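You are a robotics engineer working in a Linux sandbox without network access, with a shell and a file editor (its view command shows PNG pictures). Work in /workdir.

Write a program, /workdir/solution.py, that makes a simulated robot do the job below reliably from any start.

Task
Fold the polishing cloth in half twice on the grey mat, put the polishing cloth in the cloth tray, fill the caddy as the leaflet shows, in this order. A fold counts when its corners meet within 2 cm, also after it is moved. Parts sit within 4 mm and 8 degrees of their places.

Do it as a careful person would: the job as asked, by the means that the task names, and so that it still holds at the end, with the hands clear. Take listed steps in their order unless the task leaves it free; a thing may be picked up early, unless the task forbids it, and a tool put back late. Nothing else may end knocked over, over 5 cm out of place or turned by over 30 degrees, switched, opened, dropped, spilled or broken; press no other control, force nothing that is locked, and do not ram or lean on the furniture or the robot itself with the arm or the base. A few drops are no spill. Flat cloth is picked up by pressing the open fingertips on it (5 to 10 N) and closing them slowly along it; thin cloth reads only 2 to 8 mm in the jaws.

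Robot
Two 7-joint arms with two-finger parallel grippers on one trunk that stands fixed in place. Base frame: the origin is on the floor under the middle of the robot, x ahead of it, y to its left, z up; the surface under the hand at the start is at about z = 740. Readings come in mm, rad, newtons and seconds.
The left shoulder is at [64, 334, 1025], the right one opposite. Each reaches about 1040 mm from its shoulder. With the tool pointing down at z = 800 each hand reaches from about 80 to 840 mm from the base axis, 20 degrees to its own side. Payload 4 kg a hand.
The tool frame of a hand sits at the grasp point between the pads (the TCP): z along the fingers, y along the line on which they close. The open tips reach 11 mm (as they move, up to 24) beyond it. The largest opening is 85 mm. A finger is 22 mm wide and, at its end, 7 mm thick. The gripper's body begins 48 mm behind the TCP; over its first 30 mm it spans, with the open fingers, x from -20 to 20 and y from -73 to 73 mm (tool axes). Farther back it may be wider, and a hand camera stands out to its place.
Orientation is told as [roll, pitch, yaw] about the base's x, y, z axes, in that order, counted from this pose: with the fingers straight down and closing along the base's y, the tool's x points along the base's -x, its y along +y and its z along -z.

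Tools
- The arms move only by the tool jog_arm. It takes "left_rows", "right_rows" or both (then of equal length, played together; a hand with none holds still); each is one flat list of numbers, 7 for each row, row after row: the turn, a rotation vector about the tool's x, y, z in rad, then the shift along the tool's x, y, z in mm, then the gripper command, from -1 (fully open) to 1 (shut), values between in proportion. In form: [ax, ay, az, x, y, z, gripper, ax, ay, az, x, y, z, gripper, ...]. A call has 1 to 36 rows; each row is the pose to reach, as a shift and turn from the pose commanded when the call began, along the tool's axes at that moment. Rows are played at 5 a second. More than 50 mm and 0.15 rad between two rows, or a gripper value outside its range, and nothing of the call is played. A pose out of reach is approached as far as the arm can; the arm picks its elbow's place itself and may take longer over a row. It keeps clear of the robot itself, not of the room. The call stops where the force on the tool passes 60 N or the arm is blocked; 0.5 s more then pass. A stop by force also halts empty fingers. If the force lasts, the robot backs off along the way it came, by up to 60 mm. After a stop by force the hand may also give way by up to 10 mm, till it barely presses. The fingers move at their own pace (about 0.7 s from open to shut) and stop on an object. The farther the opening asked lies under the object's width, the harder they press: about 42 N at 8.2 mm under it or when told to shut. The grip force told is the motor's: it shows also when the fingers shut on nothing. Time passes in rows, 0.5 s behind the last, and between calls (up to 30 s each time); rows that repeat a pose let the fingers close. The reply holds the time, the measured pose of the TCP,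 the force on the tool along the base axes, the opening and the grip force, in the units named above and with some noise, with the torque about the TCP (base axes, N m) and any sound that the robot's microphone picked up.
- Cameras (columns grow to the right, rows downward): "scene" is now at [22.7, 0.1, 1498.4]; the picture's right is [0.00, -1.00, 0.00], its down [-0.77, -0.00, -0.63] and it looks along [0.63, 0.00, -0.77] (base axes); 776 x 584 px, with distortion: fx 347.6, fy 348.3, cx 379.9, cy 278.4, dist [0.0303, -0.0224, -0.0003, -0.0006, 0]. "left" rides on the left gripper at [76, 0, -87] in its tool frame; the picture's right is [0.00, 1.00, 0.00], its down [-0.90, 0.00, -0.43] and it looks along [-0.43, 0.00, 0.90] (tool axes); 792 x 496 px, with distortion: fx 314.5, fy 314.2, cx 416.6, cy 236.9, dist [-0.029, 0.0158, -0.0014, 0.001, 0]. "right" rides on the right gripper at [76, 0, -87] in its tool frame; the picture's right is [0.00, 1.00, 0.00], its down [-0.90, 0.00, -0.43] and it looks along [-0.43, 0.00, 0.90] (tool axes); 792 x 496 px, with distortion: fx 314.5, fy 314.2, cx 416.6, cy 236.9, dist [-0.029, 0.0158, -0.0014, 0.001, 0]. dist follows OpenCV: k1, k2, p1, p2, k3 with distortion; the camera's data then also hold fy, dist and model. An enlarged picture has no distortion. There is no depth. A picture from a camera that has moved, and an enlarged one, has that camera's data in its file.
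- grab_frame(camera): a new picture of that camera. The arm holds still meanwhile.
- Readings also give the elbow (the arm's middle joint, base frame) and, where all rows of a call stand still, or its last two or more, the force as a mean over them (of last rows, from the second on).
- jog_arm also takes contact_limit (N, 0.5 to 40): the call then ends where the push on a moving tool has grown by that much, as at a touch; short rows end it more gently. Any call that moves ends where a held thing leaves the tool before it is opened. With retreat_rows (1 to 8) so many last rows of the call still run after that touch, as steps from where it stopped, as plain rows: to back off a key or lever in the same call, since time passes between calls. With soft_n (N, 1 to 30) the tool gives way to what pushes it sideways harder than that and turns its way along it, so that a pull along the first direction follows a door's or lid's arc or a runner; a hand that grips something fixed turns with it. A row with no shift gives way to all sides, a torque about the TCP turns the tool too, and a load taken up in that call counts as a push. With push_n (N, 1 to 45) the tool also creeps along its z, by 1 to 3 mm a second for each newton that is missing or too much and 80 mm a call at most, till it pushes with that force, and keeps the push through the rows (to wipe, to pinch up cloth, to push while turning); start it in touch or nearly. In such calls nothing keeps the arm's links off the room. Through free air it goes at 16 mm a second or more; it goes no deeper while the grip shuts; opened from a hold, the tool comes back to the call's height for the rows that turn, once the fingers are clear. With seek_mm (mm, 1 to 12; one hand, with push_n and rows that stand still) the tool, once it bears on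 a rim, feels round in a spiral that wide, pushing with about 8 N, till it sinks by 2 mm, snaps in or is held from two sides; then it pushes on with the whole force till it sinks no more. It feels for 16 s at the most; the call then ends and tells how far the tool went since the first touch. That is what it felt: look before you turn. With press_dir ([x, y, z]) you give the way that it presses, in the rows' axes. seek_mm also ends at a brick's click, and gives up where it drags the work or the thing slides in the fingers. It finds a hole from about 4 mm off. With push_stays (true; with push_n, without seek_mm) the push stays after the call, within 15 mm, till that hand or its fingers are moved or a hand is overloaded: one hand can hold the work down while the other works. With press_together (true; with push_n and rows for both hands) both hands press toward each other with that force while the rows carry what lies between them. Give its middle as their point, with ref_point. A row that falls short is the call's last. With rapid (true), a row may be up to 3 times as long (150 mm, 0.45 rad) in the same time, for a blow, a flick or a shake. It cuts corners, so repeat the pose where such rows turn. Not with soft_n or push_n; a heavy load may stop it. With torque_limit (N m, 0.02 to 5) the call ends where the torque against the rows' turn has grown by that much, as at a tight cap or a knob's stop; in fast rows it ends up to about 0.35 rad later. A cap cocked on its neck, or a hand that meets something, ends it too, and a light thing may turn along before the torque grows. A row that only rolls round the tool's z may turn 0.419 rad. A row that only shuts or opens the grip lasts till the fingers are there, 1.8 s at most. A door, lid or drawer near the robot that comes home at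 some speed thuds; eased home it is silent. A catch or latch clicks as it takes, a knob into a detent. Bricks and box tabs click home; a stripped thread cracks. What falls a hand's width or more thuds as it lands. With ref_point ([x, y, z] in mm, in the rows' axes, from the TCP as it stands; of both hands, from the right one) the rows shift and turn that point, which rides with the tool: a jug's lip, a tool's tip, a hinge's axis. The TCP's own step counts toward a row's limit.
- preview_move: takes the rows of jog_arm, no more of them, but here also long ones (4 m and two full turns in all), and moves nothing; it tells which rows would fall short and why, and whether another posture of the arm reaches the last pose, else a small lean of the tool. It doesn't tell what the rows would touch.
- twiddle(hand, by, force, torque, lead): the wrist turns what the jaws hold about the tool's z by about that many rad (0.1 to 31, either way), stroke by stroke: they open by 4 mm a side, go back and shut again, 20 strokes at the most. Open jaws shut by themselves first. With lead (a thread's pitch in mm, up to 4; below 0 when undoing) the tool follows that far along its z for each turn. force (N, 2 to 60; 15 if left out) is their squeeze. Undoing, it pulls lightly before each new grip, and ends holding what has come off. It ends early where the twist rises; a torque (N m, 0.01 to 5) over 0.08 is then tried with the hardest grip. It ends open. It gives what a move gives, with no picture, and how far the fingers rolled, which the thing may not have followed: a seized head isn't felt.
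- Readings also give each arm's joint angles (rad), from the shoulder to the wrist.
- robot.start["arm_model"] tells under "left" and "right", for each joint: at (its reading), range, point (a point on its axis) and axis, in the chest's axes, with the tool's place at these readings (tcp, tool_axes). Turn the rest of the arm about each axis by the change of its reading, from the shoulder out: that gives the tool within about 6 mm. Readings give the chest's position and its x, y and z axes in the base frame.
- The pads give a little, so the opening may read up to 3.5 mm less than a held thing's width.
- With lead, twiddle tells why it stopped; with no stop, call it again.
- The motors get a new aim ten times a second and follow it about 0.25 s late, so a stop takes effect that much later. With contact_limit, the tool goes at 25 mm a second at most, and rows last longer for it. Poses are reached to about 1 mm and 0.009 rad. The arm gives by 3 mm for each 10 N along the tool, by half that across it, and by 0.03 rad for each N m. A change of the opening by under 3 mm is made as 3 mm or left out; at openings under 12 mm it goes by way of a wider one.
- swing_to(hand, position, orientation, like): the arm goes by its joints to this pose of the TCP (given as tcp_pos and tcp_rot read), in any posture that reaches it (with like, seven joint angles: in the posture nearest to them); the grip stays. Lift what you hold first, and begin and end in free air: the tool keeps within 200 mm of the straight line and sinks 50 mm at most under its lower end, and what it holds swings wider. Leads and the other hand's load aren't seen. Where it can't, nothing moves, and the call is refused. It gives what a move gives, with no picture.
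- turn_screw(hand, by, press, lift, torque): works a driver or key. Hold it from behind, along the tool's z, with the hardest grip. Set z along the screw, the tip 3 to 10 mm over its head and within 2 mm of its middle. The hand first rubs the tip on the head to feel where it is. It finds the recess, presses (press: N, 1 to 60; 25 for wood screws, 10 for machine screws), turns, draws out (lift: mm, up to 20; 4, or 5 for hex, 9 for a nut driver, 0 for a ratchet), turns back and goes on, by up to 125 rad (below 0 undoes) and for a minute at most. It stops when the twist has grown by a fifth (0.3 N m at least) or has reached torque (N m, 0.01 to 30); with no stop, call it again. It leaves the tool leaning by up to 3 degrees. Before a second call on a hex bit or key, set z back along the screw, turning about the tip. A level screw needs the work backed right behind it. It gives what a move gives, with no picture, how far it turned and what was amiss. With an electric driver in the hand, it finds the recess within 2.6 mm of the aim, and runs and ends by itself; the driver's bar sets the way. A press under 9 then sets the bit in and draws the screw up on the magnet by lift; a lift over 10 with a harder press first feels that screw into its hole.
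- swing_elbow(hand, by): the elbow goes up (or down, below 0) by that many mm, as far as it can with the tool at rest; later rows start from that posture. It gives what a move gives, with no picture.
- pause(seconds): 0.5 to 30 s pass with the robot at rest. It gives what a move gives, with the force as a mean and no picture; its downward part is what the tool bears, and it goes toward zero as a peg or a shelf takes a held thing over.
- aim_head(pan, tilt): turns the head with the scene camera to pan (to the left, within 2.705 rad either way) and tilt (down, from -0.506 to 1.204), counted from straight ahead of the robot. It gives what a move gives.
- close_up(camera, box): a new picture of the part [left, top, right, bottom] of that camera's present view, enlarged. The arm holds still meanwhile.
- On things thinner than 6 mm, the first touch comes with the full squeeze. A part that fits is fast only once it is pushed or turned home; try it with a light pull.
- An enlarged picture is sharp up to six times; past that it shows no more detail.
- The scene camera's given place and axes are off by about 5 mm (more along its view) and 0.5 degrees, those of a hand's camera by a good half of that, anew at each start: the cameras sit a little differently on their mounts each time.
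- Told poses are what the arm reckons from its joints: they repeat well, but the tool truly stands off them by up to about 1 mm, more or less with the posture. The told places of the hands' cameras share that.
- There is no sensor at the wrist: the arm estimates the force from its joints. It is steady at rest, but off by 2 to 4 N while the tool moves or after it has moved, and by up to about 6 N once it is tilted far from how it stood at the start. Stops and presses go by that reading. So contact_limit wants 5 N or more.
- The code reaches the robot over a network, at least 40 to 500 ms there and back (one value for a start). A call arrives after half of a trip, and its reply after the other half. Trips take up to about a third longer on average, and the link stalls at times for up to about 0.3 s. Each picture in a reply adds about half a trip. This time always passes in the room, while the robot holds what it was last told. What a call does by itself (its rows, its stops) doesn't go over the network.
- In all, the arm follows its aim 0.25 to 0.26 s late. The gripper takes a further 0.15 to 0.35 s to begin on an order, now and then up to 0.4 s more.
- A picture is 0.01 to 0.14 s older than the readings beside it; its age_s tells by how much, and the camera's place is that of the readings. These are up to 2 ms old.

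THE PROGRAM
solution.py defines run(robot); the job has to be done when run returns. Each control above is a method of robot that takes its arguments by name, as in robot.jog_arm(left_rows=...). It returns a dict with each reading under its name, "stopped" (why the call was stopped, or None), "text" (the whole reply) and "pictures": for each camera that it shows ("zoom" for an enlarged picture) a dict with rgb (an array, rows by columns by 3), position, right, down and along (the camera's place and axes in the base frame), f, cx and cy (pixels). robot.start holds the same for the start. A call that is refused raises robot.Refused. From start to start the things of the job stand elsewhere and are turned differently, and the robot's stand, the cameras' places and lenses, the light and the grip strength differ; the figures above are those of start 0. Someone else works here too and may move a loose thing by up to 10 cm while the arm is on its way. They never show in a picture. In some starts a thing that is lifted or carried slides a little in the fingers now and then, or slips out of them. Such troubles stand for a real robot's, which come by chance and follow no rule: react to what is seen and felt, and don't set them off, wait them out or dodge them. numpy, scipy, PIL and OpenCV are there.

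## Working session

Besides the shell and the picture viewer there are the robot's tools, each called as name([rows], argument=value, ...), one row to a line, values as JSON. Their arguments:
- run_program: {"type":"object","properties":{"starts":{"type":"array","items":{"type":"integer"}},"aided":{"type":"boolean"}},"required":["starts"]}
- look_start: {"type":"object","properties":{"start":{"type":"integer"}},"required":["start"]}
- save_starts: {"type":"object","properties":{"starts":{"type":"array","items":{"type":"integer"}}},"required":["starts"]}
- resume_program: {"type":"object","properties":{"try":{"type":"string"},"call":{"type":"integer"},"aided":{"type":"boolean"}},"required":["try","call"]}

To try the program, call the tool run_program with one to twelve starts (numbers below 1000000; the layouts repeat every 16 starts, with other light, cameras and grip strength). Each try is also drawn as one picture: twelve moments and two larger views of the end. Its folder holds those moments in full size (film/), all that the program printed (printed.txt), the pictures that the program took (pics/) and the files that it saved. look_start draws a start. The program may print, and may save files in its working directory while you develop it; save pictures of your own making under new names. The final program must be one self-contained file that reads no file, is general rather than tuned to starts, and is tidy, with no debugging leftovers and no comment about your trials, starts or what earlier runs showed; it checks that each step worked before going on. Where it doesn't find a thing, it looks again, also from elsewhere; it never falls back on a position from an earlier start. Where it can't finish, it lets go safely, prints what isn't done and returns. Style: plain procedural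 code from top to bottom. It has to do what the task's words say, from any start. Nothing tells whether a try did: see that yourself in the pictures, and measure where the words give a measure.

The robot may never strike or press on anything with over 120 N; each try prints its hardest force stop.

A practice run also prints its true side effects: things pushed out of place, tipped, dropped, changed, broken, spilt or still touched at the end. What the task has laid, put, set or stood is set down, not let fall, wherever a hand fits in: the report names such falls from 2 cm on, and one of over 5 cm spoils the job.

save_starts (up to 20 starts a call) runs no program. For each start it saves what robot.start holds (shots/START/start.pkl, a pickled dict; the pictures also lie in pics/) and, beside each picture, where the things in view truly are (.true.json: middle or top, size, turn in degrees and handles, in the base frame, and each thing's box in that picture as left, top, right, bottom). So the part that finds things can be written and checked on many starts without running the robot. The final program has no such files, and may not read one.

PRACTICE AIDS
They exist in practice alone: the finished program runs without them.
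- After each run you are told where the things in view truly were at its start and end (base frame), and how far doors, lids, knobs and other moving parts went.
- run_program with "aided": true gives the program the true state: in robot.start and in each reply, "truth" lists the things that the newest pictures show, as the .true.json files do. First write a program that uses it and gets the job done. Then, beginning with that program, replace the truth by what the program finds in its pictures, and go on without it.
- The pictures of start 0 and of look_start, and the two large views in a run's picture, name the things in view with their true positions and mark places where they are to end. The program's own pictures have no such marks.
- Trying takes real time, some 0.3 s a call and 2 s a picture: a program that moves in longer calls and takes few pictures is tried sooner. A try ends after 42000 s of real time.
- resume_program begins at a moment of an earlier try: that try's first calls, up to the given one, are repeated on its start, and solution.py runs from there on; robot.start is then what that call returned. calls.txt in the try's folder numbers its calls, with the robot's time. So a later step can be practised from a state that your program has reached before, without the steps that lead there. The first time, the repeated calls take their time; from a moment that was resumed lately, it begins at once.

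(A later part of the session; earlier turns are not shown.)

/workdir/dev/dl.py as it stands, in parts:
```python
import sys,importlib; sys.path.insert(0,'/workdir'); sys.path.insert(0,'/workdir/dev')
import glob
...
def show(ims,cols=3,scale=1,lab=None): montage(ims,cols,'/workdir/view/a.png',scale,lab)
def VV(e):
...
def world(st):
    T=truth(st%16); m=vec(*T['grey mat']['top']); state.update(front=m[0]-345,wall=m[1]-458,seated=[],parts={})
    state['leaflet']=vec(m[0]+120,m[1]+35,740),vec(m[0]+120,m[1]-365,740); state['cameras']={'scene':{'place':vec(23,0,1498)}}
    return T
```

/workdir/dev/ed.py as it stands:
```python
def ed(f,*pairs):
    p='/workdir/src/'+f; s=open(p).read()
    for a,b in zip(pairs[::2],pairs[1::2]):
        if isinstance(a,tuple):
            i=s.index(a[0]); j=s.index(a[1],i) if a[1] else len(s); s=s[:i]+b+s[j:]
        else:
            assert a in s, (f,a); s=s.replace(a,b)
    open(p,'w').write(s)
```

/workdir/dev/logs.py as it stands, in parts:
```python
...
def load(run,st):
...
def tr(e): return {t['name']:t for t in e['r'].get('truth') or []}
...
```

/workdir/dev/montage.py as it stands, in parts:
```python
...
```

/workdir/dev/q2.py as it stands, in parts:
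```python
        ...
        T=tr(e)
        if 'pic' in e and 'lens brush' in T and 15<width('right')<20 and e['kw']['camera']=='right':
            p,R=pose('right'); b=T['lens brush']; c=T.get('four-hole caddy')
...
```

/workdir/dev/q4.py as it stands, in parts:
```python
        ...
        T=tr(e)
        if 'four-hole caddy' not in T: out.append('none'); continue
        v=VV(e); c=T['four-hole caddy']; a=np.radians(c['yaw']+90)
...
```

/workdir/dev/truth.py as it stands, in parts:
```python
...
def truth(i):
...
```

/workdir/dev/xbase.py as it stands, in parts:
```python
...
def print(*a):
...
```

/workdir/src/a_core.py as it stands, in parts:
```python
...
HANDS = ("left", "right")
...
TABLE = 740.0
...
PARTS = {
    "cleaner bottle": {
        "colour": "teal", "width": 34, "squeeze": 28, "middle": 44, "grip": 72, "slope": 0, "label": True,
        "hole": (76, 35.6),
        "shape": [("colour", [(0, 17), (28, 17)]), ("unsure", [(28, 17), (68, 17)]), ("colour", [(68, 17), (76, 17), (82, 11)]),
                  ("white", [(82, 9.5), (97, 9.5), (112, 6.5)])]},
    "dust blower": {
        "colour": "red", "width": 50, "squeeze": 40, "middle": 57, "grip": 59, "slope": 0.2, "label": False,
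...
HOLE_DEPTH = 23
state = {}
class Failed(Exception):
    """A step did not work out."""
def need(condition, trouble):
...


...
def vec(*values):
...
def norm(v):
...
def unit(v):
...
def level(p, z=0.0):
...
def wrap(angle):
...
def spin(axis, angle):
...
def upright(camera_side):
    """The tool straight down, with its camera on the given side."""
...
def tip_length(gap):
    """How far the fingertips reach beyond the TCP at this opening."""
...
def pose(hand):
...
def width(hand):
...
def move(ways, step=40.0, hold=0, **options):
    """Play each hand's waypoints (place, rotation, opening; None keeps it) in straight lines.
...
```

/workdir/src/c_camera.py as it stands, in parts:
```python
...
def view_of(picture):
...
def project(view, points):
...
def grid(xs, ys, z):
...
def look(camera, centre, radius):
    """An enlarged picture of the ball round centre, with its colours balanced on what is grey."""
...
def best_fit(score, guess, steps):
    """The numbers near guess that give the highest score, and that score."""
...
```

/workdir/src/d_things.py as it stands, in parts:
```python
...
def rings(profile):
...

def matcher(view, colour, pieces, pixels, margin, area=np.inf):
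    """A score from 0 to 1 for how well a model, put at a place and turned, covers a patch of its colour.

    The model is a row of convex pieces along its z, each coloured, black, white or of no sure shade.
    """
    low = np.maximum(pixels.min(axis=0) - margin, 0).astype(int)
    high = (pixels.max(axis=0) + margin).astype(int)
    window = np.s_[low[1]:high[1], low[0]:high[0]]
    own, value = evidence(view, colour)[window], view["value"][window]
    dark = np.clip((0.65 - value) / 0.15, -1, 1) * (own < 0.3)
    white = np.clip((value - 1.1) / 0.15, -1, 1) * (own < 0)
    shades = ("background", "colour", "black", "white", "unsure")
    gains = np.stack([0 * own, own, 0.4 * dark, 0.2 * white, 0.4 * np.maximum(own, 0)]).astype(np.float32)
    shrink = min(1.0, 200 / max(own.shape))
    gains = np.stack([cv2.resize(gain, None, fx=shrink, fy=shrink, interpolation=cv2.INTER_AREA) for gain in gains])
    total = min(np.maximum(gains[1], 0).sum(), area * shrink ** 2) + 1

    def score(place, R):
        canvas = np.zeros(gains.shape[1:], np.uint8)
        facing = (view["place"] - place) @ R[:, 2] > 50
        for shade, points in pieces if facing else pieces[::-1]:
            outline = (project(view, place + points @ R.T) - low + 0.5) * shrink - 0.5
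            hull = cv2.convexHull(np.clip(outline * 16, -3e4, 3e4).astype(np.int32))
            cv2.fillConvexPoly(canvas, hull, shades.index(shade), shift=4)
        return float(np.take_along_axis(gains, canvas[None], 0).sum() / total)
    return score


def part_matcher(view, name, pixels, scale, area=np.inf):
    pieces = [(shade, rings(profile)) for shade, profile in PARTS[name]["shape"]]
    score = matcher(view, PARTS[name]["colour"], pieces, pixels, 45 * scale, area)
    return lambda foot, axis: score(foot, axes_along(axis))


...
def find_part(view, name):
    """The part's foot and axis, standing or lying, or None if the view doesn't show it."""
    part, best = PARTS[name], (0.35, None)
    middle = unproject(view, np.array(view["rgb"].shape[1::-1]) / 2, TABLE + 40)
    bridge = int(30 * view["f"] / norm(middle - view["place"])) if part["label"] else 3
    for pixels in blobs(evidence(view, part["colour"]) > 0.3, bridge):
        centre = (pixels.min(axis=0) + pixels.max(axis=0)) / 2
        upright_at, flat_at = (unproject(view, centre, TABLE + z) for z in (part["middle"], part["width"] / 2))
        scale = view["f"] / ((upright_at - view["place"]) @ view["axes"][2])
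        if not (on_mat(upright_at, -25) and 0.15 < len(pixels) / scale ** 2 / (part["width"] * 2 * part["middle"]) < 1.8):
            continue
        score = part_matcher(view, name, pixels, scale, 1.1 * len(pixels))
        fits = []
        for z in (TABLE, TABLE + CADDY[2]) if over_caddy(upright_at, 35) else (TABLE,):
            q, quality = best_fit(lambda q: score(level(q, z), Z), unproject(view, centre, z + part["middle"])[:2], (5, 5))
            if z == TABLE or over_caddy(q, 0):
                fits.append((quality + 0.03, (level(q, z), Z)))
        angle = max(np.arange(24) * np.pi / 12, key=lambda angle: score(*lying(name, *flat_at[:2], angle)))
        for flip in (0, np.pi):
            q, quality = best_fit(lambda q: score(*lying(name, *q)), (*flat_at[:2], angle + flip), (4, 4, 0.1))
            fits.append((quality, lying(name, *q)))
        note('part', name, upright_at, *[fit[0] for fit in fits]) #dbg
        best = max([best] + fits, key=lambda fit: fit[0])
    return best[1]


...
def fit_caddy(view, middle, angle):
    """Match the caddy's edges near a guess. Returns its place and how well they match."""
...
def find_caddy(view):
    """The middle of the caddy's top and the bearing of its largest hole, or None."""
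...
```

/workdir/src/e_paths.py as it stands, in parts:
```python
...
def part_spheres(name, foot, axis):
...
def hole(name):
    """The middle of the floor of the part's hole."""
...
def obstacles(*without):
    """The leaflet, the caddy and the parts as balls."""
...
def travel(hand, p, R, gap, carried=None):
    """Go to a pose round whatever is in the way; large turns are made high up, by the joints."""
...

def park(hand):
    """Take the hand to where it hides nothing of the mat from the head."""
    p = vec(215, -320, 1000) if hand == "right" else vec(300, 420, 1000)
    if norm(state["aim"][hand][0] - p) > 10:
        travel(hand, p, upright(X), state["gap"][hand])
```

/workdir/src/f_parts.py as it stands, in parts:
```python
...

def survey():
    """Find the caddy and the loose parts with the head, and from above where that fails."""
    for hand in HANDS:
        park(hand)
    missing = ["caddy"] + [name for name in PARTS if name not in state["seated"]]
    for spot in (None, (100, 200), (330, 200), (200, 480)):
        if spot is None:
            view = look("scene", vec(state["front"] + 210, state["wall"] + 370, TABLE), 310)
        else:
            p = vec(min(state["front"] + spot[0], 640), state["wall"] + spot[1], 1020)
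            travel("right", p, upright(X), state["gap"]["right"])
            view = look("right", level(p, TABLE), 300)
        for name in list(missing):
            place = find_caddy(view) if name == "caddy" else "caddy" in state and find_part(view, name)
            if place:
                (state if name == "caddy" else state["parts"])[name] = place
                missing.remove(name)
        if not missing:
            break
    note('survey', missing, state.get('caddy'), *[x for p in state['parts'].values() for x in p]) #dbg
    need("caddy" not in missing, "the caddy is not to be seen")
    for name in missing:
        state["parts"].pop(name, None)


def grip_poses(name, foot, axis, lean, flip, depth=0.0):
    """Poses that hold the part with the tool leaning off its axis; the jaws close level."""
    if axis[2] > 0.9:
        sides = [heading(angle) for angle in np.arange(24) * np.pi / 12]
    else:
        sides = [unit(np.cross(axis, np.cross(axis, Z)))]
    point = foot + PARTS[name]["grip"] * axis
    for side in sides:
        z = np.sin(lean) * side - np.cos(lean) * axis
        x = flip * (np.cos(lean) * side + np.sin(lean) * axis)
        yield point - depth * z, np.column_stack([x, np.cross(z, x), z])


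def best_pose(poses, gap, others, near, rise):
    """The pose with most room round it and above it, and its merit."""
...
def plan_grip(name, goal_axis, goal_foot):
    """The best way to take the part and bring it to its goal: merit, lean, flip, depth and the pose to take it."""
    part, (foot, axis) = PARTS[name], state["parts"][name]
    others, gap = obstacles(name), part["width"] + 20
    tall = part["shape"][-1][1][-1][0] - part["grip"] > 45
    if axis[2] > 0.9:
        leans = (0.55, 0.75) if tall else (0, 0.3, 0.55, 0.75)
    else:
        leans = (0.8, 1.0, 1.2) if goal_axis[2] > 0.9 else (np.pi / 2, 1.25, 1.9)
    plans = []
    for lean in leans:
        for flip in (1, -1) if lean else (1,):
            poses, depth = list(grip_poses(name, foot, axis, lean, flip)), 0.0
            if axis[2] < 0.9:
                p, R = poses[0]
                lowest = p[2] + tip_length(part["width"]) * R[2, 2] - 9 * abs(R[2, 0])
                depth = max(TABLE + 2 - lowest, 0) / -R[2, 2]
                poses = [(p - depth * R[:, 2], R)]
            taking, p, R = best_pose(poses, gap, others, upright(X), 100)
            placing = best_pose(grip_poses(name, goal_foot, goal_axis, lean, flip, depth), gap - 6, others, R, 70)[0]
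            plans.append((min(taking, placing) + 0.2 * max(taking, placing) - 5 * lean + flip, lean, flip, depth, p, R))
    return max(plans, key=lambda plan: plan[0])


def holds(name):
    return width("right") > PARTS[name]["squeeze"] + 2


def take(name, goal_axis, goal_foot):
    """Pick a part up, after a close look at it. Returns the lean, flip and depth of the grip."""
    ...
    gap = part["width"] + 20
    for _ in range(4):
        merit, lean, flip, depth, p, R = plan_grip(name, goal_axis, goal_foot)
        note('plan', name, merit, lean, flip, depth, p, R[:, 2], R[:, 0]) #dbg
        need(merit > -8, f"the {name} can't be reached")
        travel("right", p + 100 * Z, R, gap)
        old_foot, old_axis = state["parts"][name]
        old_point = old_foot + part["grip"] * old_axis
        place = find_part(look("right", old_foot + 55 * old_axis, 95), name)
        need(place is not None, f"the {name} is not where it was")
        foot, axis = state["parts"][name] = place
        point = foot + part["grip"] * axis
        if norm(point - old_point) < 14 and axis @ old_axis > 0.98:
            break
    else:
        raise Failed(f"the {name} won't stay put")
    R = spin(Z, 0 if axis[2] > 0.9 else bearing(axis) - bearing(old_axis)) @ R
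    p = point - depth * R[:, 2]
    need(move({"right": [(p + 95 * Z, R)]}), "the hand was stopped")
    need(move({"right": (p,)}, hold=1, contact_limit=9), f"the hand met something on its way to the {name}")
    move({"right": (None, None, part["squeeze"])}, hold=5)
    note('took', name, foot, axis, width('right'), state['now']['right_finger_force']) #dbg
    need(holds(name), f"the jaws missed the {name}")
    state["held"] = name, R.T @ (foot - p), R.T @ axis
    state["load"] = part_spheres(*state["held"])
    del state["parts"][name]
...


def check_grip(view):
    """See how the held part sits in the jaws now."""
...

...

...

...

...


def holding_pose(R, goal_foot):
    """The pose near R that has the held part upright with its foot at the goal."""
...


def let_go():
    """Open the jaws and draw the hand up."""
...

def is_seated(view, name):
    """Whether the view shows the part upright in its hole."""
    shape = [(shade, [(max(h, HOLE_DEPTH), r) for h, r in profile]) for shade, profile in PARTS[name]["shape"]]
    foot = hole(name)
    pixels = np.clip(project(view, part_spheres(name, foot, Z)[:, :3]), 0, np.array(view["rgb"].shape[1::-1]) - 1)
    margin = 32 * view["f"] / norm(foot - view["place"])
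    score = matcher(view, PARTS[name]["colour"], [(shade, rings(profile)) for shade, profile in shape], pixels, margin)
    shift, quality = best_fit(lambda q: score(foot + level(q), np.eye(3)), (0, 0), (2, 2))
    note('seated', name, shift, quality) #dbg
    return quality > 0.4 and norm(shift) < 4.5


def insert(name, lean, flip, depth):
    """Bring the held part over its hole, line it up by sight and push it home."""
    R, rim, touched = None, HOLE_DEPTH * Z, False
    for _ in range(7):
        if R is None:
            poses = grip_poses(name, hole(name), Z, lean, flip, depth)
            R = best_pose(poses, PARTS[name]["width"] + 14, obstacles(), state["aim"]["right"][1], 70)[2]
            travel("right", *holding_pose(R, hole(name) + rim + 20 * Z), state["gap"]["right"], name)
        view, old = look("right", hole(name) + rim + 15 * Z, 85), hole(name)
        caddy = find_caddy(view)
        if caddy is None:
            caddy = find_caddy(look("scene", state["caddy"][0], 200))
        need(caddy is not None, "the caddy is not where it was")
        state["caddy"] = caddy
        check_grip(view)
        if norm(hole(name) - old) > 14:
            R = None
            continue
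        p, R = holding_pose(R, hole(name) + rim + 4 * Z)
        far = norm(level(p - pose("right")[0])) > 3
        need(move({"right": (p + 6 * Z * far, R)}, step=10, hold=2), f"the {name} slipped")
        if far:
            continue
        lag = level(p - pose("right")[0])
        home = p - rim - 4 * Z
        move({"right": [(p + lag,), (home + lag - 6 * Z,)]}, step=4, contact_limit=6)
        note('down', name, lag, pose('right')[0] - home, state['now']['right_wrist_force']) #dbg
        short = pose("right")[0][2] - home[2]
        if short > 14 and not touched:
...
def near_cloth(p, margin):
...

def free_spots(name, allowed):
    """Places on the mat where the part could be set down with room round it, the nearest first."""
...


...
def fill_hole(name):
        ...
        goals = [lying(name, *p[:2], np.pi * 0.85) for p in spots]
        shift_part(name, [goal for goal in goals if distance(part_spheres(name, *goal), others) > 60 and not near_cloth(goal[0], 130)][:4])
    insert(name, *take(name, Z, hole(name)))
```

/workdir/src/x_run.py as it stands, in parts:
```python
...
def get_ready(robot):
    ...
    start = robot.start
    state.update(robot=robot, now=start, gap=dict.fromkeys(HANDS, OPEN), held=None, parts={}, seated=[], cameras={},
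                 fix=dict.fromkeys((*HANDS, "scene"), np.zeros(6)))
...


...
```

View /workdir/view/a.png

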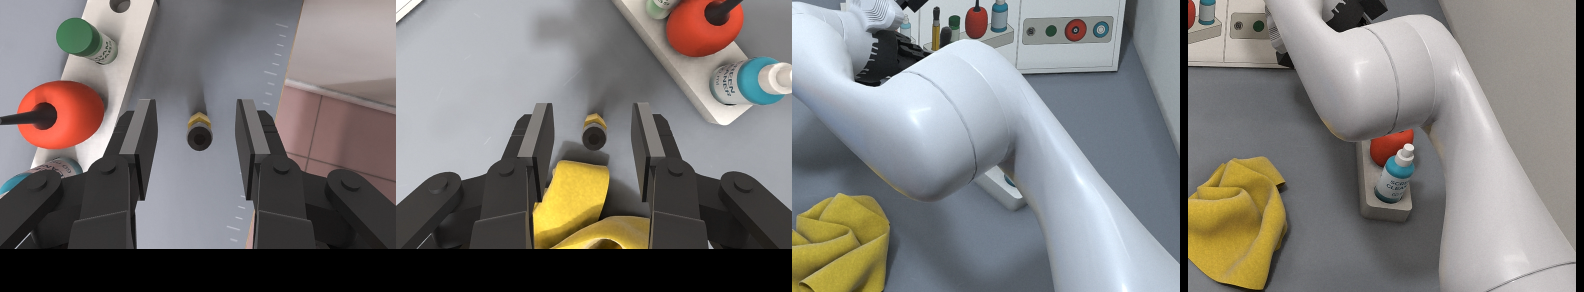

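```bash
cd /workdir; cat > dev/p1.py <<'E'
import sys; sys.path.insert(0,'/workdir/dev')
from ed import ed
ed('f_parts.py',
('def survey():','def grip_poses'),'''def is_seated(view, name):
    """Whether the view shows the part upright in its hole."""
    shape = [(shade, [(max(h, HOLE_DEPTH), r) for h, r in profile]) for shade, profile in PARTS[name]["shape"]]
    foot = hole(name)
    pixels = project(view, part_spheres(name, foot, Z)[:, :3])
    if pixels.min() < 0 or np.any(pixels >= view["rgb"].shape[1::-1]):
        return False
    margin = 32 * view["f"] / norm(foot - view["place"])
    score = matcher(view, PARTS[name]["colour"], [(shade, rings(profile)) for shade, profile in shape], pixels, margin)
    shift, quality = best_fit(lambda q: score(foot + level(q), np.eye(3)), (0, 0), (2, 2))
    note('seated', name, shift, quality) #dbg
    return quality > 0.5 and norm(shift) < 7


def survey():
    """Find the caddy and the parts with the head, and from above where that fails."""
    for hand in HANDS:
        park(hand)
    missing = ["caddy", *PARTS]
    for spot in ("head", "caddy", (100, 200), (330, 200), (200, 480)):
        if spot == "head":
            view = look("scene", vec(state["front"] + 210, state["wall"] + 370, TABLE), 310)
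        elif spot != "caddy" or "caddy" in state:
            p = state["caddy"][0] - 30 * X if spot == "caddy" else vec(state["front"], state["wall"]) + spot
            p = vec(min(p[0], 640), max(p[1], state["wall"] + 150), 1020)
            travel("right", p, upright(X), state["gap"]["right"])
            view = look("right", level(p, TABLE), 300)
        if "caddy" in missing and (place := find_caddy(view)):
            state["caddy"] = place
            missing.remove("caddy")
        for name in [] if "caddy" in missing else list(missing):
            if is_seated(view, name):
                state["seated"].add(name)
                state["parts"].pop(name, None)
                missing.remove(name)
            elif (place := find_part(view, name)) and (name not in state["seated"] or norm(level(place[0] - hole(name))) > 15):
                state["seated"].discard(name)
                state["parts"][name] = place
                missing.remove(name)
        if not missing:
            break
    note('survey', missing, *state.get('caddy', ()), sorted(n[:3] for n in state['seated']), *[x for p in state['parts'].values() for x in p]) #dbg
    need("caddy" not in missing, "the caddy is not to be seen")
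    for name in missing:
        state["parts"].pop(name, None)


''',
('    plans = []\n','def holds'),'''    plans = []
    for lean, flip in [(lean, flip) for lean in leans for flip in ((1, -1) if lean else (1,))]:
        if axis[2] > 0.9:
            depths = (0, 12) if lean and foot[1] < state["wall"] + 40 else (0,)
        else:
            p, R = next(grip_poses(name, foot, axis, lean, flip))
            lowest = p[2] + tip_length(part["width"]) * R[2, 2] - 9 * abs(R[2, 0])
            depths = (max(TABLE + 2 - lowest, 0) / -R[2, 2],)
        for depth in depths:
            taking, p, R = best_pose(grip_poses(name, foot, axis, lean, flip, depth), gap, others, upright(X), 100)
            placing = best_pose(grip_poses(name, goal_foot, goal_axis, lean, flip, depth), gap - 6, others, R, 70)[0]
            merit = min(taking, placing) + 0.2 * max(taking, placing) - 5 * lean + flip - 6 * state["tried"].count((name, lean, flip))
            plans.append((merit, lean, flip, depth, p, R))
    return max(plans, key=lambda plan: plan[0])


''',
'''        place = find_part(look("right", old_foot + 55 * old_axis, 95), name)
        need(place is not None, f"the {name} is not where it was")
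''','''        places = (find_part(look(camera, old_foot + 55 * old_axis, 95), name) for camera in ("right", "scene"))
        place = next(filter(None, places), None)
        state["tried"] += [(name, lean, flip)] * (place is None)
        need(place is not None, f"the {name} is not where it was")
''',
'''    need(move({"right": [(p + 95 * Z, R)]}), "the hand was stopped")
''','''    state["tried"].append((name, lean, flip))
    need(move({"right": [(p + 95 * Z, R)]}, hold=1), "the hand was stopped")
    state["aim"]["right"] = pose("right")
''',
'''    state["held"] = name, R.T @ (foot - p), R.T @ axis
''','''    state["tried"].pop()
    p, R = pose("right")
    state["held"] = name, R.T @ (foot - p) + Y * (R[:, 1] @ (p - point)), unit(R.T @ axis * vec(1, 0, 1))
''',
('def check_grip','def holding_pose'),'''def check_grip(views):
    """See whether the held part has slid in the jaws."""
    name, foot, axis = state["held"]
    p, R = pose("right")
    grip, across = PARTS[name]["grip"], np.cross(Y, axis)
    scores = []
    for view in views:
        pixels = project(view, part_spheres(name, p + R @ foot, R @ axis)[:, :3])
        pixels = np.clip(pixels, 0, np.array(view["rgb"].shape[1::-1]) - 1)
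        area = 0.4 * PARTS[name]["width"] * grip * (view["f"] / norm(p - view["place"])) ** 2
        scores.append(part_matcher(view, name, pixels, 0.9 * view["f"] / norm(p - view["place"]), floor=area))

    def shifted(q):
        turned = spin(Y, q[2]) @ axis
        return foot + grip * (axis - turned) + q[0] * across + q[1] * axis, turned

    def likely(q):
        new_foot, new_axis = shifted(q)
        return sum(score(p + R @ new_foot, R @ new_axis) for score in scores) - 0.02 * np.sum(np.log1p((q / vec(2, 4, 0.05)) ** 2))

    q, quality = max((best_fit(likely, np.zeros(3), size * vec(1, 1, 0.02)) for size in (4, -8)), key=lambda fit: fit[1])
    note('grip', name, q[:2], np.degrees(q[2]), quality, likely(np.zeros(3))) #dbg
    if quality > likely(np.zeros(3)) + 0.2:
        state["held"] = name, *shifted(q)
        state["load"] = part_spheres(*state["held"])


''',
('def is_seated(view, name):\n    """Whether the view shows the part upright in its hole."""\n    shape = [(shade, [(max(h, HOLE_DEPTH), r) for h, r in profile]) for shade, profile in PARTS[name]["shape"]]\n    foot = hole(name)\n    pixels = np.clip','def free_spots'),
'''def bring_over_hole(name, grip):
    """Carry the held part over its hole, and make sure that the caddy is still there. Returns the tool's rotation."""
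    def unmoved(place):
        return norm(place[0] - state["caddy"][0]) + 80 * abs(wrap(place[1] - state["caddy"][1])) < 4

    sure = False
    for _ in range(4):
        poses = grip_poses(name, hole(name), Z, *grip)
        R = best_pose(poses, PARTS[name]["width"] + 14, obstacles(), state["aim"]["right"][1], 70)[2]
        travel("right", *holding_pose(R, hole(name) + (HOLE_DEPTH + 20) * Z), state["gap"]["right"], name)
        views = [look(camera, hole(name) + 50 * Z, reach) for camera, reach in (("scene", 170), ("right", 110))]
        check_grip(views)
        fits = (fit_caddy(view, *state["caddy"]) for view in views)
        if sure or any(quality > 0.22 and unmoved(place) for place, quality in fits):
            return R
        park("right", name)
        place = find_caddy(look("scene", state["caddy"][0], 260))
        need(place is not None, "the caddy is not to be seen")
        sure, state["caddy"] = unmoved(place), place
    raise Failed("the caddy won't stay put")


def insert(name, grip):
    """Feel for the hole with light touches, the likeliest places first, and push the held part home."""
    home, R = holding_pose(bring_over_hole(name, grip), hole(name))
    steps = np.arange(-8, 8.1, 0.2)
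    spots = grid(steps, steps, 0).reshape(-1, 3)
    odds = (4 + np.sum(spots ** 2, axis=1) / 2.5 + (spots @ R[:, 1]) ** 2 / 2) ** -2.0
    rim = home[2] + HOLE_DEPTH
    hover = rim + 8
    for _ in range(45):
        spot = spots[odds.argmax()]
        need(move({"right": (level(home + spot, hover), R)}, step=6, hold=1) and holds(name), f"the {name} slipped")
        state["aim"]["right"] = pose("right")
        move({"right": [(level(home + spot, hover), R), (home + spot - 7 * Z,)]}, step=2, contact_limit=6)
        p = pose("right")[0]
        note('down', name, spot, p - home, width('right')) #dbg
        if home[2] + 3 < p[2] < rim - 5:
            move({"right": (None,)}, hold=5, push_n=14, press_dir=[float(v) for v in -R[2]])
        if pose("right")[0][2] < rim - 14:
            let_go()
            state["seated"].add(name)
            return
        hover = max(p[2], rim - 2) + 4
        for tried, share in ((level(p - home), 0.9), (spot, 0.3)):
            odds *= 1 - share * np.exp(-(np.linalg.norm(spots - tried, axis=1) / 1.1) ** 4)
    raise Failed(f"the {name} won't go into its hole")


''',
'''    survey()
    need(name in state["parts"], f"the {name} is not to be seen")
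''','''    survey()
    if name in state["seated"]:
        return
    need(name in state["parts"], f"the {name} is not to be seen")
''',
' and not near_cloth(goal[0], 130)','',
'insert(name, *take(name, Z, hole(name)))','insert(name, take(name, Z, hole(name)))')
ed('d_things.py','def matcher(view, colour, pieces, pixels, margin, area=np.inf):','def matcher(view, colour, pieces, pixels, margin, area=np.inf, floor=0.0):',
'total = min(np.maximum(gains[1], 0).sum(), area * shrink ** 2) + 1','total = np.clip(np.maximum(gains[1], 0).sum(), floor * shrink ** 2, area * shrink ** 2) + 1',
'def part_matcher(view, name, pixels, scale, area=np.inf):','def part_matcher(view, name, pixels, scale, **limits):','45 * scale, area)','45 * scale, **limits)',
'scale, 1.1 * len(pixels))','scale, area=1.1 * len(pixels))')
ed('e_paths.py','def park(hand):','def park(hand, carried=None):','upright(X), state["gap"][hand])','upright(X), state["gap"][hand], carried)')
ed('x_run.py','seated=[]','seated=set(), tried=[]')
E
python3 dev/p1.py; sed -i 's/seated=\[\],/seated=set(),tried=[],/' dev/dl.py
cat > dev/q5.py <<'E'
exec(open('dev/dl.py').read())
np.set_printoptions(precision=1,suppress=True)
res=[]
def note(*a): res.append(a)
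for st in (0,4,7,8,11,12):
    world(st); L=load(14,st); seen=set()
    for i,e in enumerate(L[:-1]):
        if 'right_tcp_pos' in e['r']: state['now']=e['r']
        f=L[i+1]
        if 'pic' in e and 'pic' in f and e['who'].startswith('insert') and state['now']['right_finger_force']>3:
            T={**tr(f),**tr(e)}; p,R=pose('right')
            n=min((n for n in PARTS if n in T),key=lambda n:norm(vec(*T[n]['centre'])-p))
            if n in seen: continue
            seen.add(n); foot=level(vec(*T[n]['centre']),T[n]['foot_top_z'][0]); views=[VV(f),VV(e)]; out=[]
            ax=R.T@Z; ft=R.T@(foot-p); ft[1]=0; ac=np.cross(Y,ax); g=PARTS[n]['grip']
            for d in ((0,0,0),(5,0,0),(0,8,0),(0,0,.1)):
                t=spin(Y,-d[2])@ax; state['held']=n,ft+g*(ax-t)-d[0]*ac-d[1]*ax,t; check_grip(views); r=res[-1]
                out.append(f"{r[2][0]:.0f},{r[2][1]:.0f},{r[3]:.1f} +{r[4]-r[5]:.2f}")
            print(st,n[:4],f'{r[4]:.2f}',' | '.join(out))
E
time python3 dev/q5.py
```

```text
0 clea 0.02 -0,0,1.1 +0.04 | 5,0,1.5 +0.60 | -0,8,1.5 +0.26 | -0,0,6.6 +0.28
4 clea 0.64 -0,2,0.4 +0.08 | 5,3,0.3 +0.46 | -0,11,0.2 +0.48 | 0,2,5.7 +0.35
4 dust 1.22 -0,-3,0.9 +0.08 | 4,-4,1.0 +0.88 | -1,4,0.8 +0.05 | -1,-4,6.3 +0.31
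4 swab 0.27 -1,3,-1.3 +0.20 | 3,4,-2.2 +0.83 | -1,11,-1.7 +0.87 | -1,3,3.4 +0.40
4 lens 1.47 -1,0,-0.7 +0.06 | 4,-1,-0.3 +0.62 | -1,7,-0.3 +0.26 | -1,-1,5.3 +0.42
7 dust 0.78 1,-3,1.1 +0.22 | 6,-3,0.8 +1.04 | 1,4,1.2 +0.20 | 1,-2,6.5 +0.47
8 lens 1.35 1,-1,-0.0 +0.06 | 6,-1,0.1 +0.64 | 1,7,0.2 +0.24 | 0,-1,6.1 +0.58
11 dust 1.37 0,-2,0.4 +0.13 | 5,-3,0.4 +0.76 | 0,5,-0.0 +0.21 | 0,-2,5.8 +0.27
11 swab -0.67 0,-0,-1.7 +0.08 | 4,1,-3.5 +0.58 | 11,-1,-0.6 +0.81 | 0,0,0.1 +0.01
11 lens -2.59 -1,-3,-19.7 +0.17 | 1,-2,-16.9 +0.27 | -0,-2,-17.0 +0.29 | -6,-3,-11.1 +0.17
12 dust 0.96 0,-2,1.4 +0.05 | 5,-2,1.3 +0.65 | 0,6,1.2 +0.13 | -0,-2,6.9 +0.27
12 swab -0.60 1,0,-1.6 +0.08 | 6,1,-1.2 +0.51 | 1,8,-2.5 +0.36 | 0,0,2.4 +0.06
12 lens -1.72 -8,-3,9.3 +0.24 | -0,-3,8.1 +0.40 | -7,6,8.2 +0.37 | -7,-2,14.0 +0.59
real	0m17.206s
user	0m17.189s
sys	0m0.240s
```

```bash
cd /workdir; sed -i 's/if quality > likely(np.zeros(3)) + 0.2:/if quality > max(likely(np.zeros(3)) + 0.28, 0.5):/' src/f_parts.py; cat dev/xh.py dev/e8.py
```

```text
def begin(robot):
    state.update(robot=robot, now=robot.start if 'left_tcp_pos' in robot.start else robot.pause(seconds=.5))
    state['aim']={h:pose(h) for h in HANDS}; state['gap']={h:(OPEN if width(h)>80 else width(h) if state['now'][h+'_finger_force']<10 else 0.) for h in HANDS}; state['floor']={}
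from_cam=lambda p,Xw:(lambda d:vec(p['cx']+p['f']*(d@p['right'])/(d@p['along']),p['cy']+p['f']*(d@p['down'])/(d@p['along'])))(Xw-np.array(p['position']))
def K(tag,c,half=190):
    p=state['sp']=state.get('sp') or state['robot'].grab_frame(camera='scene')['pictures']['scene']; u=from_cam(p,np.array(c,float)); s=half*p['f']/norm(c-np.array(p['position']))
    state['robot'].close_up(camera='scene',box=[int(u[0]-s*1.33),int(u[1]-s),int(u[0]+s*1.33),int(u[1]+s)])
    k=true_corners(); note('K',tag,k,TRUTH['polishing cloth']['top_z']); return k
def hz(h): state['robot'].close_up(camera=h,box=[337,235,497,335])
def rolled(h,R):
    R0=state['aim'][h][1]; q7=joints(h)[6]*JOINT_SIGN[h][6]
    x=R0.T@R[:,0]; a=np.arctan2(x[1],x[0]); a=wrap(q7+a)-q7
    return R0@spin(Z,a/2)

def rows_for(h,c,u,cam,g,tilt,press,sweep,n):
    side=np.cross(Z,u); R=pointed(upright(side*np.sign(side@cam)),u,np.radians(tilt))
    P=lambda w,dz=0: tips_at(level(c,740-press+dz+(w/2+7)*np.sin(np.radians(tilt)))-u*(sweep*w/2+(1-sweep)*g/2),R,w)
    return [P(g,40),P(g,8),P(g)],[P(w) for w in np.linspace(g,0,n+1)[1:]]
def do_grip(rows,seq=False):
    move({h:[((state['aim'][h][0]+r[0][0][0])/2+Z*10,rolled(h,r[0][0][1]),r[0][0][2])]+r[0] for h,r in rows.items()},hold=1)
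    note('F',*[state['now'][h+'_wrist_force'][2] for h in rows])
    if seq:
        for h,r in rows.items(): move({h:r[1]},hold=2)
    else: move({h:r[1] for h,r in rows.items()},hold=2)
def let_go(outs,mode,layers=1):
    A={h:tips(h) for h in outs}; Rs={h:state['aim'][h][1] for h in outs}
    if mode==0:
        move({h:(None,None,20) for h in outs},hold=1)
        move({h:[(state['aim'][h][0]+o*12+Z*14,),(state['aim'][h][0]+o*25+Z*70,None,50)] for h,o in outs.items()},step=20)
    else:
        z=740+layers*2+(3,0.5)[mode-1]
        move({h:tips_at(A[h]+o*6,Rs[h],16) for h,o in outs.items()},hold=1)
        move({h:[tips_at(level(A[h]+o*16,z),Rs[h],16),tips_at(level(A[h]+o*46,z),Rs[h],16),tips_at(level(A[h]+o*50,800),Rs[h],16)] for h,o in outs.items()},step=12)
def park(): move({'left':(vec(470,290,920),),'right':(vec(470,-290,920),)})
def Kq():
    state['robot'].close_up(camera='scene',box=[250,200,480,373]); return true_corners()
def axes(k,i,j):
    e=unit(level(k[i]-k[j])); f=np.cross(e,Z); return e,f,{'left':unit(f-e),'right':unit(f+e)}
def R_of(h,yaw,inward,fwd):
    s=SIDE[h]; return pointed(pointed(upright(heading(s*(np.pi/2-yaw))),-s*Y,inward),X,fwd)
def both(pts,w,yc=0,**kw): return move({h:[tips_at(vec(x,yc+SIDE[h]*(w+dw),z),R_of(h,*r)) for x,z,dw,r in pts] for h in HANDS},**kw)
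def rel(outs):
    move({h:(state['aim'][h][0]+Z*3,None,24) for h in outs},hold=1)
    move({h:[(state['aim'][h][0]+o*4+Z*25,None,36),(state['aim'][h][0]+o*10+Z*70,)] for h,o in outs.items()},step=20)
def pat(h,p,L,slide=None,press=1.5,cam=None):
    R=upright(SIDE[h]*Y if cam is None else cam); P=lambda q,z:tips_at(level(q,z),R,0.); z=740+1.0*L-press
    move({h:[((state['aim'][h][0]+P(p,800)[0])/2,rolled(h,R),0.),P(p,790),P(p,760),P(p,z)]},hold=2); F=state['now'][h+'_wrist_force'][2]
    q=p
    if slide is not None: q=p+slide; move({h:P(q,z)},step=5,hold=1)
    move({h:[P(q,760),P(q,830)]}); return F
sp=lambda k:round(max(norm(p-q) for p in k for q in k))
def experiment(robot):
    begin(robot); k=Kq(); il,ir,ml,mr=0,1,3,2; F=403
    e,f,d=axes(k,il,ir)
    note('pat',pat('left',k[3]+unit(-f-e)*6,1),pat('right',k[2]+unit(-f+e)*10,1,unit(f-e)*6)); k=Kq(); note('K',k)
    a=32
    do_grip({h:rows_for(h,level(k[i])+a*d[h],d[h],X,a+12,0,2,1,6) for h,i in zip(HANDS,(il,ir))})
    o=a*.707; w=157.5-o+3; H=(0,.6,.15); M=(0.2,.3,.1)
    if not both([(F+130,830,-5,M),(F+150,1000,-5,H),(F+100,1075,0,H),(F+25,1075,0,H)],w,hold=6): return
    K('hang',vec(F,0,920),230); note('tension',state['now']['left_wrist_force'],state['now']['right_wrist_force'])
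    both([(F+25,1038,0,H),(F+130,945,0,H),(F+270,820,0,M),(F+325,775,0,M)],w,step=30)
    k=K('laid',vec(F+120,0,740),200)
    e,f,d=axes(k,ml,mr); mid=level(k[ml]+k[mr])/2; ways={}
    for h in HANDS:
        s=SIDE[h]; Rend=pointed(upright(np.cross(Z,d[h])*s),d[h],.6); R0=state['aim'][h][1]; rv=Rotation.from_matrix(Rend@R0.T).as_rotvec()
        ways[h]=[tips_at(mid+f*x+s*e*w+Z*(740+z),Rotation.from_rotvec(rv*t).as_matrix()@R0) for x,z,t in ((240,75,0),(190,105,.1),(140,110,.3),(80,80,.6),(o+10,35,.9),(o-4,10,1))]
    move(ways,step=30,hold=1); k=K('held',vec(F+110,0,740),170); rel({h:-d[h] for h in HANDS}); park()
    def E1(t): 
        k=K(t,vec(F+110,0,740),170); note('E1',t,k[il]-k[ml],k[ir]-k[mr]); return k
    k=E1('fold1')
    note('pat',pat('left',k[il]+d['left']*8,2),pat('right',k[ir]+d['right']*8,2)); k=E1('patted')
    note('slide',pat('left',k[il]+d['left']*20,2,level(k[ml]-k[il]),1),pat('right',k[ir]+d['right']*20,2,level(k[mr]-k[ir]),1)); park(); k=E1('slid')
    a2=30; e,f,d=axes(k,ml,mr); dd=d['left']; tip=level(k[il]+k[ml])/2; goal=level(k[ir]+k[mr])/2; o2=a2*.707
    do_grip({'right':rows_for('right',tip+a2*dd,dd,X,a2+16,3,2.5,1,6)}); hz('right')
    Rn=state['aim']['right'][1]; move({'right':tips_at(tips('right')+Z*4,pointed(Rn,X,.35))})
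    do_grip({'left':rows_for('left',tip+f*138-e*28,-e,X,42,2,2,1,5)})
    note('W',width('left'),width('right')); Rf=state['aim']['left'][1]
    ways={h:[] for h in HANDS}; span=norm(goal-tip)+3
    for t,z in ((.1,35),(.3,90),(.5,115),(.7,88),(.88,35),(1,13)):
        ways['right'].append(tips_at(tip+f*(o2-3*t)-e*(o2+(span-2*o2)*t)+Z*(740+z),pointed(pointed(spin(Z,-np.pi/2*t)@Rn,X,.35),e,.35*t*t)))
        ways['left'].append(tips_at(tip+f*(136-3*np.sin(np.pi*t))-e*(28+(span-56)*t)+Z*(740+z),pointed(Rf,-e,-.1*t)))
    move(ways,step=30,hold=1); rel({'left':-e,'right':-d['right']}); park()
    def E2(t,c=vec(F+110,-70,740)):
        k=K(t,c,130); note('E2',t,sp(k),k[[mr,ir,il,ml]]-level(k.mean(0),740)); return k
    k=E2('fold2'); note('pat',pat('right',k[ml]+d['right']*8,4)); park(); k=E2('patted')
    note('slide',pat('right',k[ml]+d['right']*20,4,level((k[mr]+k[ir])/2-k[ml]),0)); park(); k=E2('slid')
    if sp(k)>60: return
    dd=d['right']; tip=level(k.mean(0))
    do_grip({'right':rows_for('right',tip+a2*dd,dd,-Y,a2+20,5,2.5,1,6)}); hz('right')
    Rn=state['aim']['right'][1]; move({'right':tips_at(tips('right')+Z*4,pointed(Rn,Y,.2))})
    do_grip({'left':rows_for('left',tip+e*135+f*28,f,Y,46,4,2.5,1,6)})
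    note('W',width('left'),width('right'))
    T=vec(618,300,744); w=(135-o2)/2-1; mid=(tips('left')+tips('right'))/2; Rs={'left':pointed(upright(Y),X,.3),'right':pointed(upright(heading(-np.pi/4)),X+Y,.65)}
    def carry(pts,**kw): move({h:[tips_at(p+SIDE[h]*w*Y,Rs[h]) for p in pts] for h in HANDS},**kw)
    carry([mid+vec(40,0,50),mid+vec(90,0,185)],step=30,hold=1)
    E2('lift3')
    carry([T+vec(75,8,185)],hold=4); carry([T+vec(75,8,138),T+vec(-58,8,14)],step=25,hold=1)
    rel({'left':-X,'right':-unit(X+Y)}); move({'left':(vec(470,480,920),),'right':(vec(470,-100,920),upright(-Y))})
    k=E2('tray',T); note('pat',pat('left',k[ml]+unit(X+Y)*8,8)); move({'left':(vec(470,480,920),)}); E2('patted',T)
```

```bash
cd /workdir; cat > dev/q6.py <<'E'
exec(open('dev/dl.py').read())
ims=[]
for st in range(16):
    T=truth(st); m=vec(*T['grey mat']['top']); F=m[0]-345; 
    import pickle
    s=pickle.load(open(f'shots/{st}/start.pkl','rb')); v=view_of(s['pictures']['scene'])
    im=np.full((330,480,3),255,np.uint8); k=0.5
    E=T['tray']['centre'][1]-115
    P=lambda p:(int(240+(E-190-p[1])*k),int(320-(p[0]-F)*k))
    def box(t,col):
        a=np.radians(t['yaw']); c=vec(*t['centre']); h=np.array(t['size'][:2])/2
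        cv2.polylines(im,[np.array([P(c+spin(Z,a)@vec(sx*h[0],sy*h[1],0)) for sx,sy in ((1,1),(1,-1),(-1,-1),(-1,1))])],True,col,2)
    for n,col in (('tray',(255,0,0)),('four-hole caddy',(90,90,90)),('cleaner bottle',(200,200,0)),('dust blower',(0,0,255)),('swab tube',(0,160,0)),('lens brush',(0,140,255)),('polishing cloth',(0,220,255))):
        if n in T: box(T[n],col)
    t=T['caddy leaflet']; box(dict(t,size=[420,193]),(200,0,200))
    cv2.line(im,P((F,-999)),P((F,999)),(0,0,0),1); cv2.line(im,P((0,m[1]-458)),P((2000,m[1]-458)),(0,0,0),2)
    cv2.rectangle(im,P((F+10,E-5)),P((F+380,E-385)),(180,180,180),1)
    cv2.putText(im,f'{st} F{F:.0f} E{E:.0f}',(5,20),0,.6,(0,0,0),2)
    ims.append(im)
show(ims,4,0.85)
E
python3 dev/q6.py
```

```text
Traceback (most recent call last):
  File "/workdir/dev/q6.py", line 8, in <module>
    E=T['tray']['centre'][1]-115
      ~~~~~~~~~^^^^^^^^^^
KeyError: 'centre'
```

View /workdir/view/a.png

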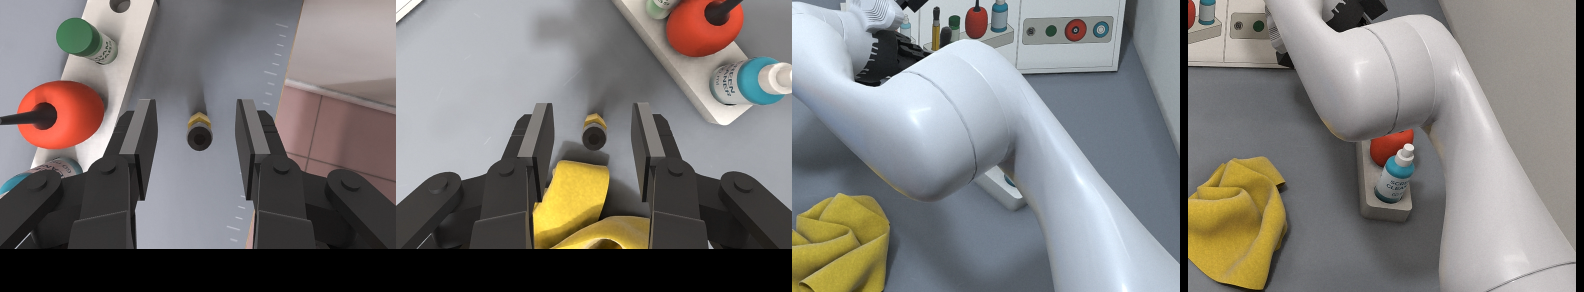

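```bash
cd /workdir; python3 -c "
exec(open('dev/dl.py').read())
T=truth(0); print(T['tray'],T['polishing cloth'])"; sed -i "s/E=T\['tray'\]\['centre'\]\[1\]-115/T={n:{'centre':t.get('top'),'yaw':0,**t} for n,t in T.items()}; E=T['tray']['centre'][1]-115/; s/T={n:{'centre':t.get('top'),/T={n:{'centre':t.get('top') or t.get('floor_centre') or t.get('floor') or [v for v in t.values() if isinstance(v,list)][0],/" dev/q6.py; python3 dev/q6.py
```

```text
{'name': 'tray', 'top': [618.0, 300.0, 744.0], 'size': [224.0, 224.0], 'yaw': -90.0} {'name': 'polishing cloth', 'centre': [626.0, -17.0, 757.0], 'corners': [[721.0, -24.0, 747.0], [639.0, 93.0, 749.0], [504.0, -28.0, 751.0], [598.0, -92.0, 766.0]], 'top_z': 796.0, 'own_corners': [[721.0, -24.0, 747.0], [672.0, -97.0, 741.0], [537.0, -4.0, 741.0], [664.0, 80.0, 741.0]], 'lies_open': 0.26, 'box': [343, 260, 411, 323]}Traceback (most recent call last):
  File "/workdir/dev/q6.py", line 14, in <module>
    if n in T: box(T[n],col)
               ~~~^^^^^^^^^^
  File "/workdir/dev/q6.py", line 11, in box
    a=np.radians(t['yaw']); c=vec(*t['centre']); h=np.array(t['size'][:2])/2
                                                            ~^^^^^^^^
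KeyError: 'size'
```

```bash
cd /workdir; sed -i "s/'yaw':0,/'yaw':0,'size':[170,170],/" dev/q6.py; python3 dev/q6.py
```

```text
Traceback (most recent call last):
  File "/workdir/dev/q6.py", line 15, in <module>
    t=T['caddy leaflet']; box(dict(t,size=[420,193]),(200,0,200))
      ~^^^^^^^^^^^^^^^^^
KeyError: 'caddy leaflet'
```

View /workdir/view/a.png

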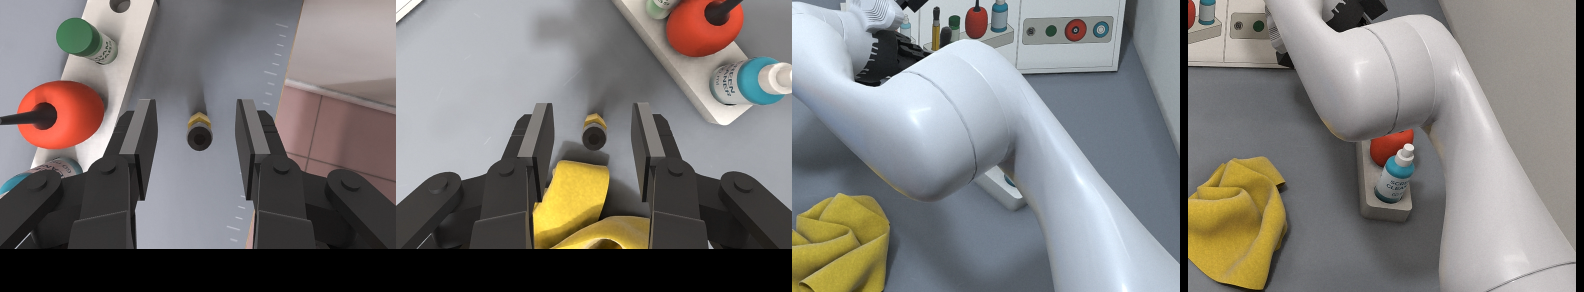

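```bash
cd /workdir; sed -i "s/    t=T\['caddy leaflet'\]; box(dict(t,size=\[420,193\]),(200,0,200))/    if 'caddy leaflet' in T: box(dict(T['caddy leaflet'],size=[420,193]),(200,0,200))/" dev/q6.py; python3 dev/q6.py && echo ok; python3 -c "
exec(open('dev/dl.py').read())
for s in range(16): T=truth(s); print(s,[n for n in T if n not in PARTS and n not in ('grey mat','tray','polishing cloth','four-hole caddy')],T['polishing cloth'].get('lies_open'),end='; ')"
```

```text
ok
0 [] 0.26; 1 ['cloth tray'] 0.27; 2 ['cloth tray'] 0.26; 3 ['cloth tray'] 0.24; 4 ['cloth tray'] 0.24; 5 ['cloth tray'] 0.24; 6 ['cloth tray'] 0.27; 7 ['cloth tray'] 0.24; 8 ['caddy leaflet'] 0.24; 9 ['cloth tray'] 0.27; 10 ['cloth tray'] 0.27; 11 [] 0.23; 12 ['cloth tray'] 0.22; 13 ['cloth tray'] 0.24; 14 ['cloth tray'] 0.28; 15 ['cloth tray'] 0.24; 
```

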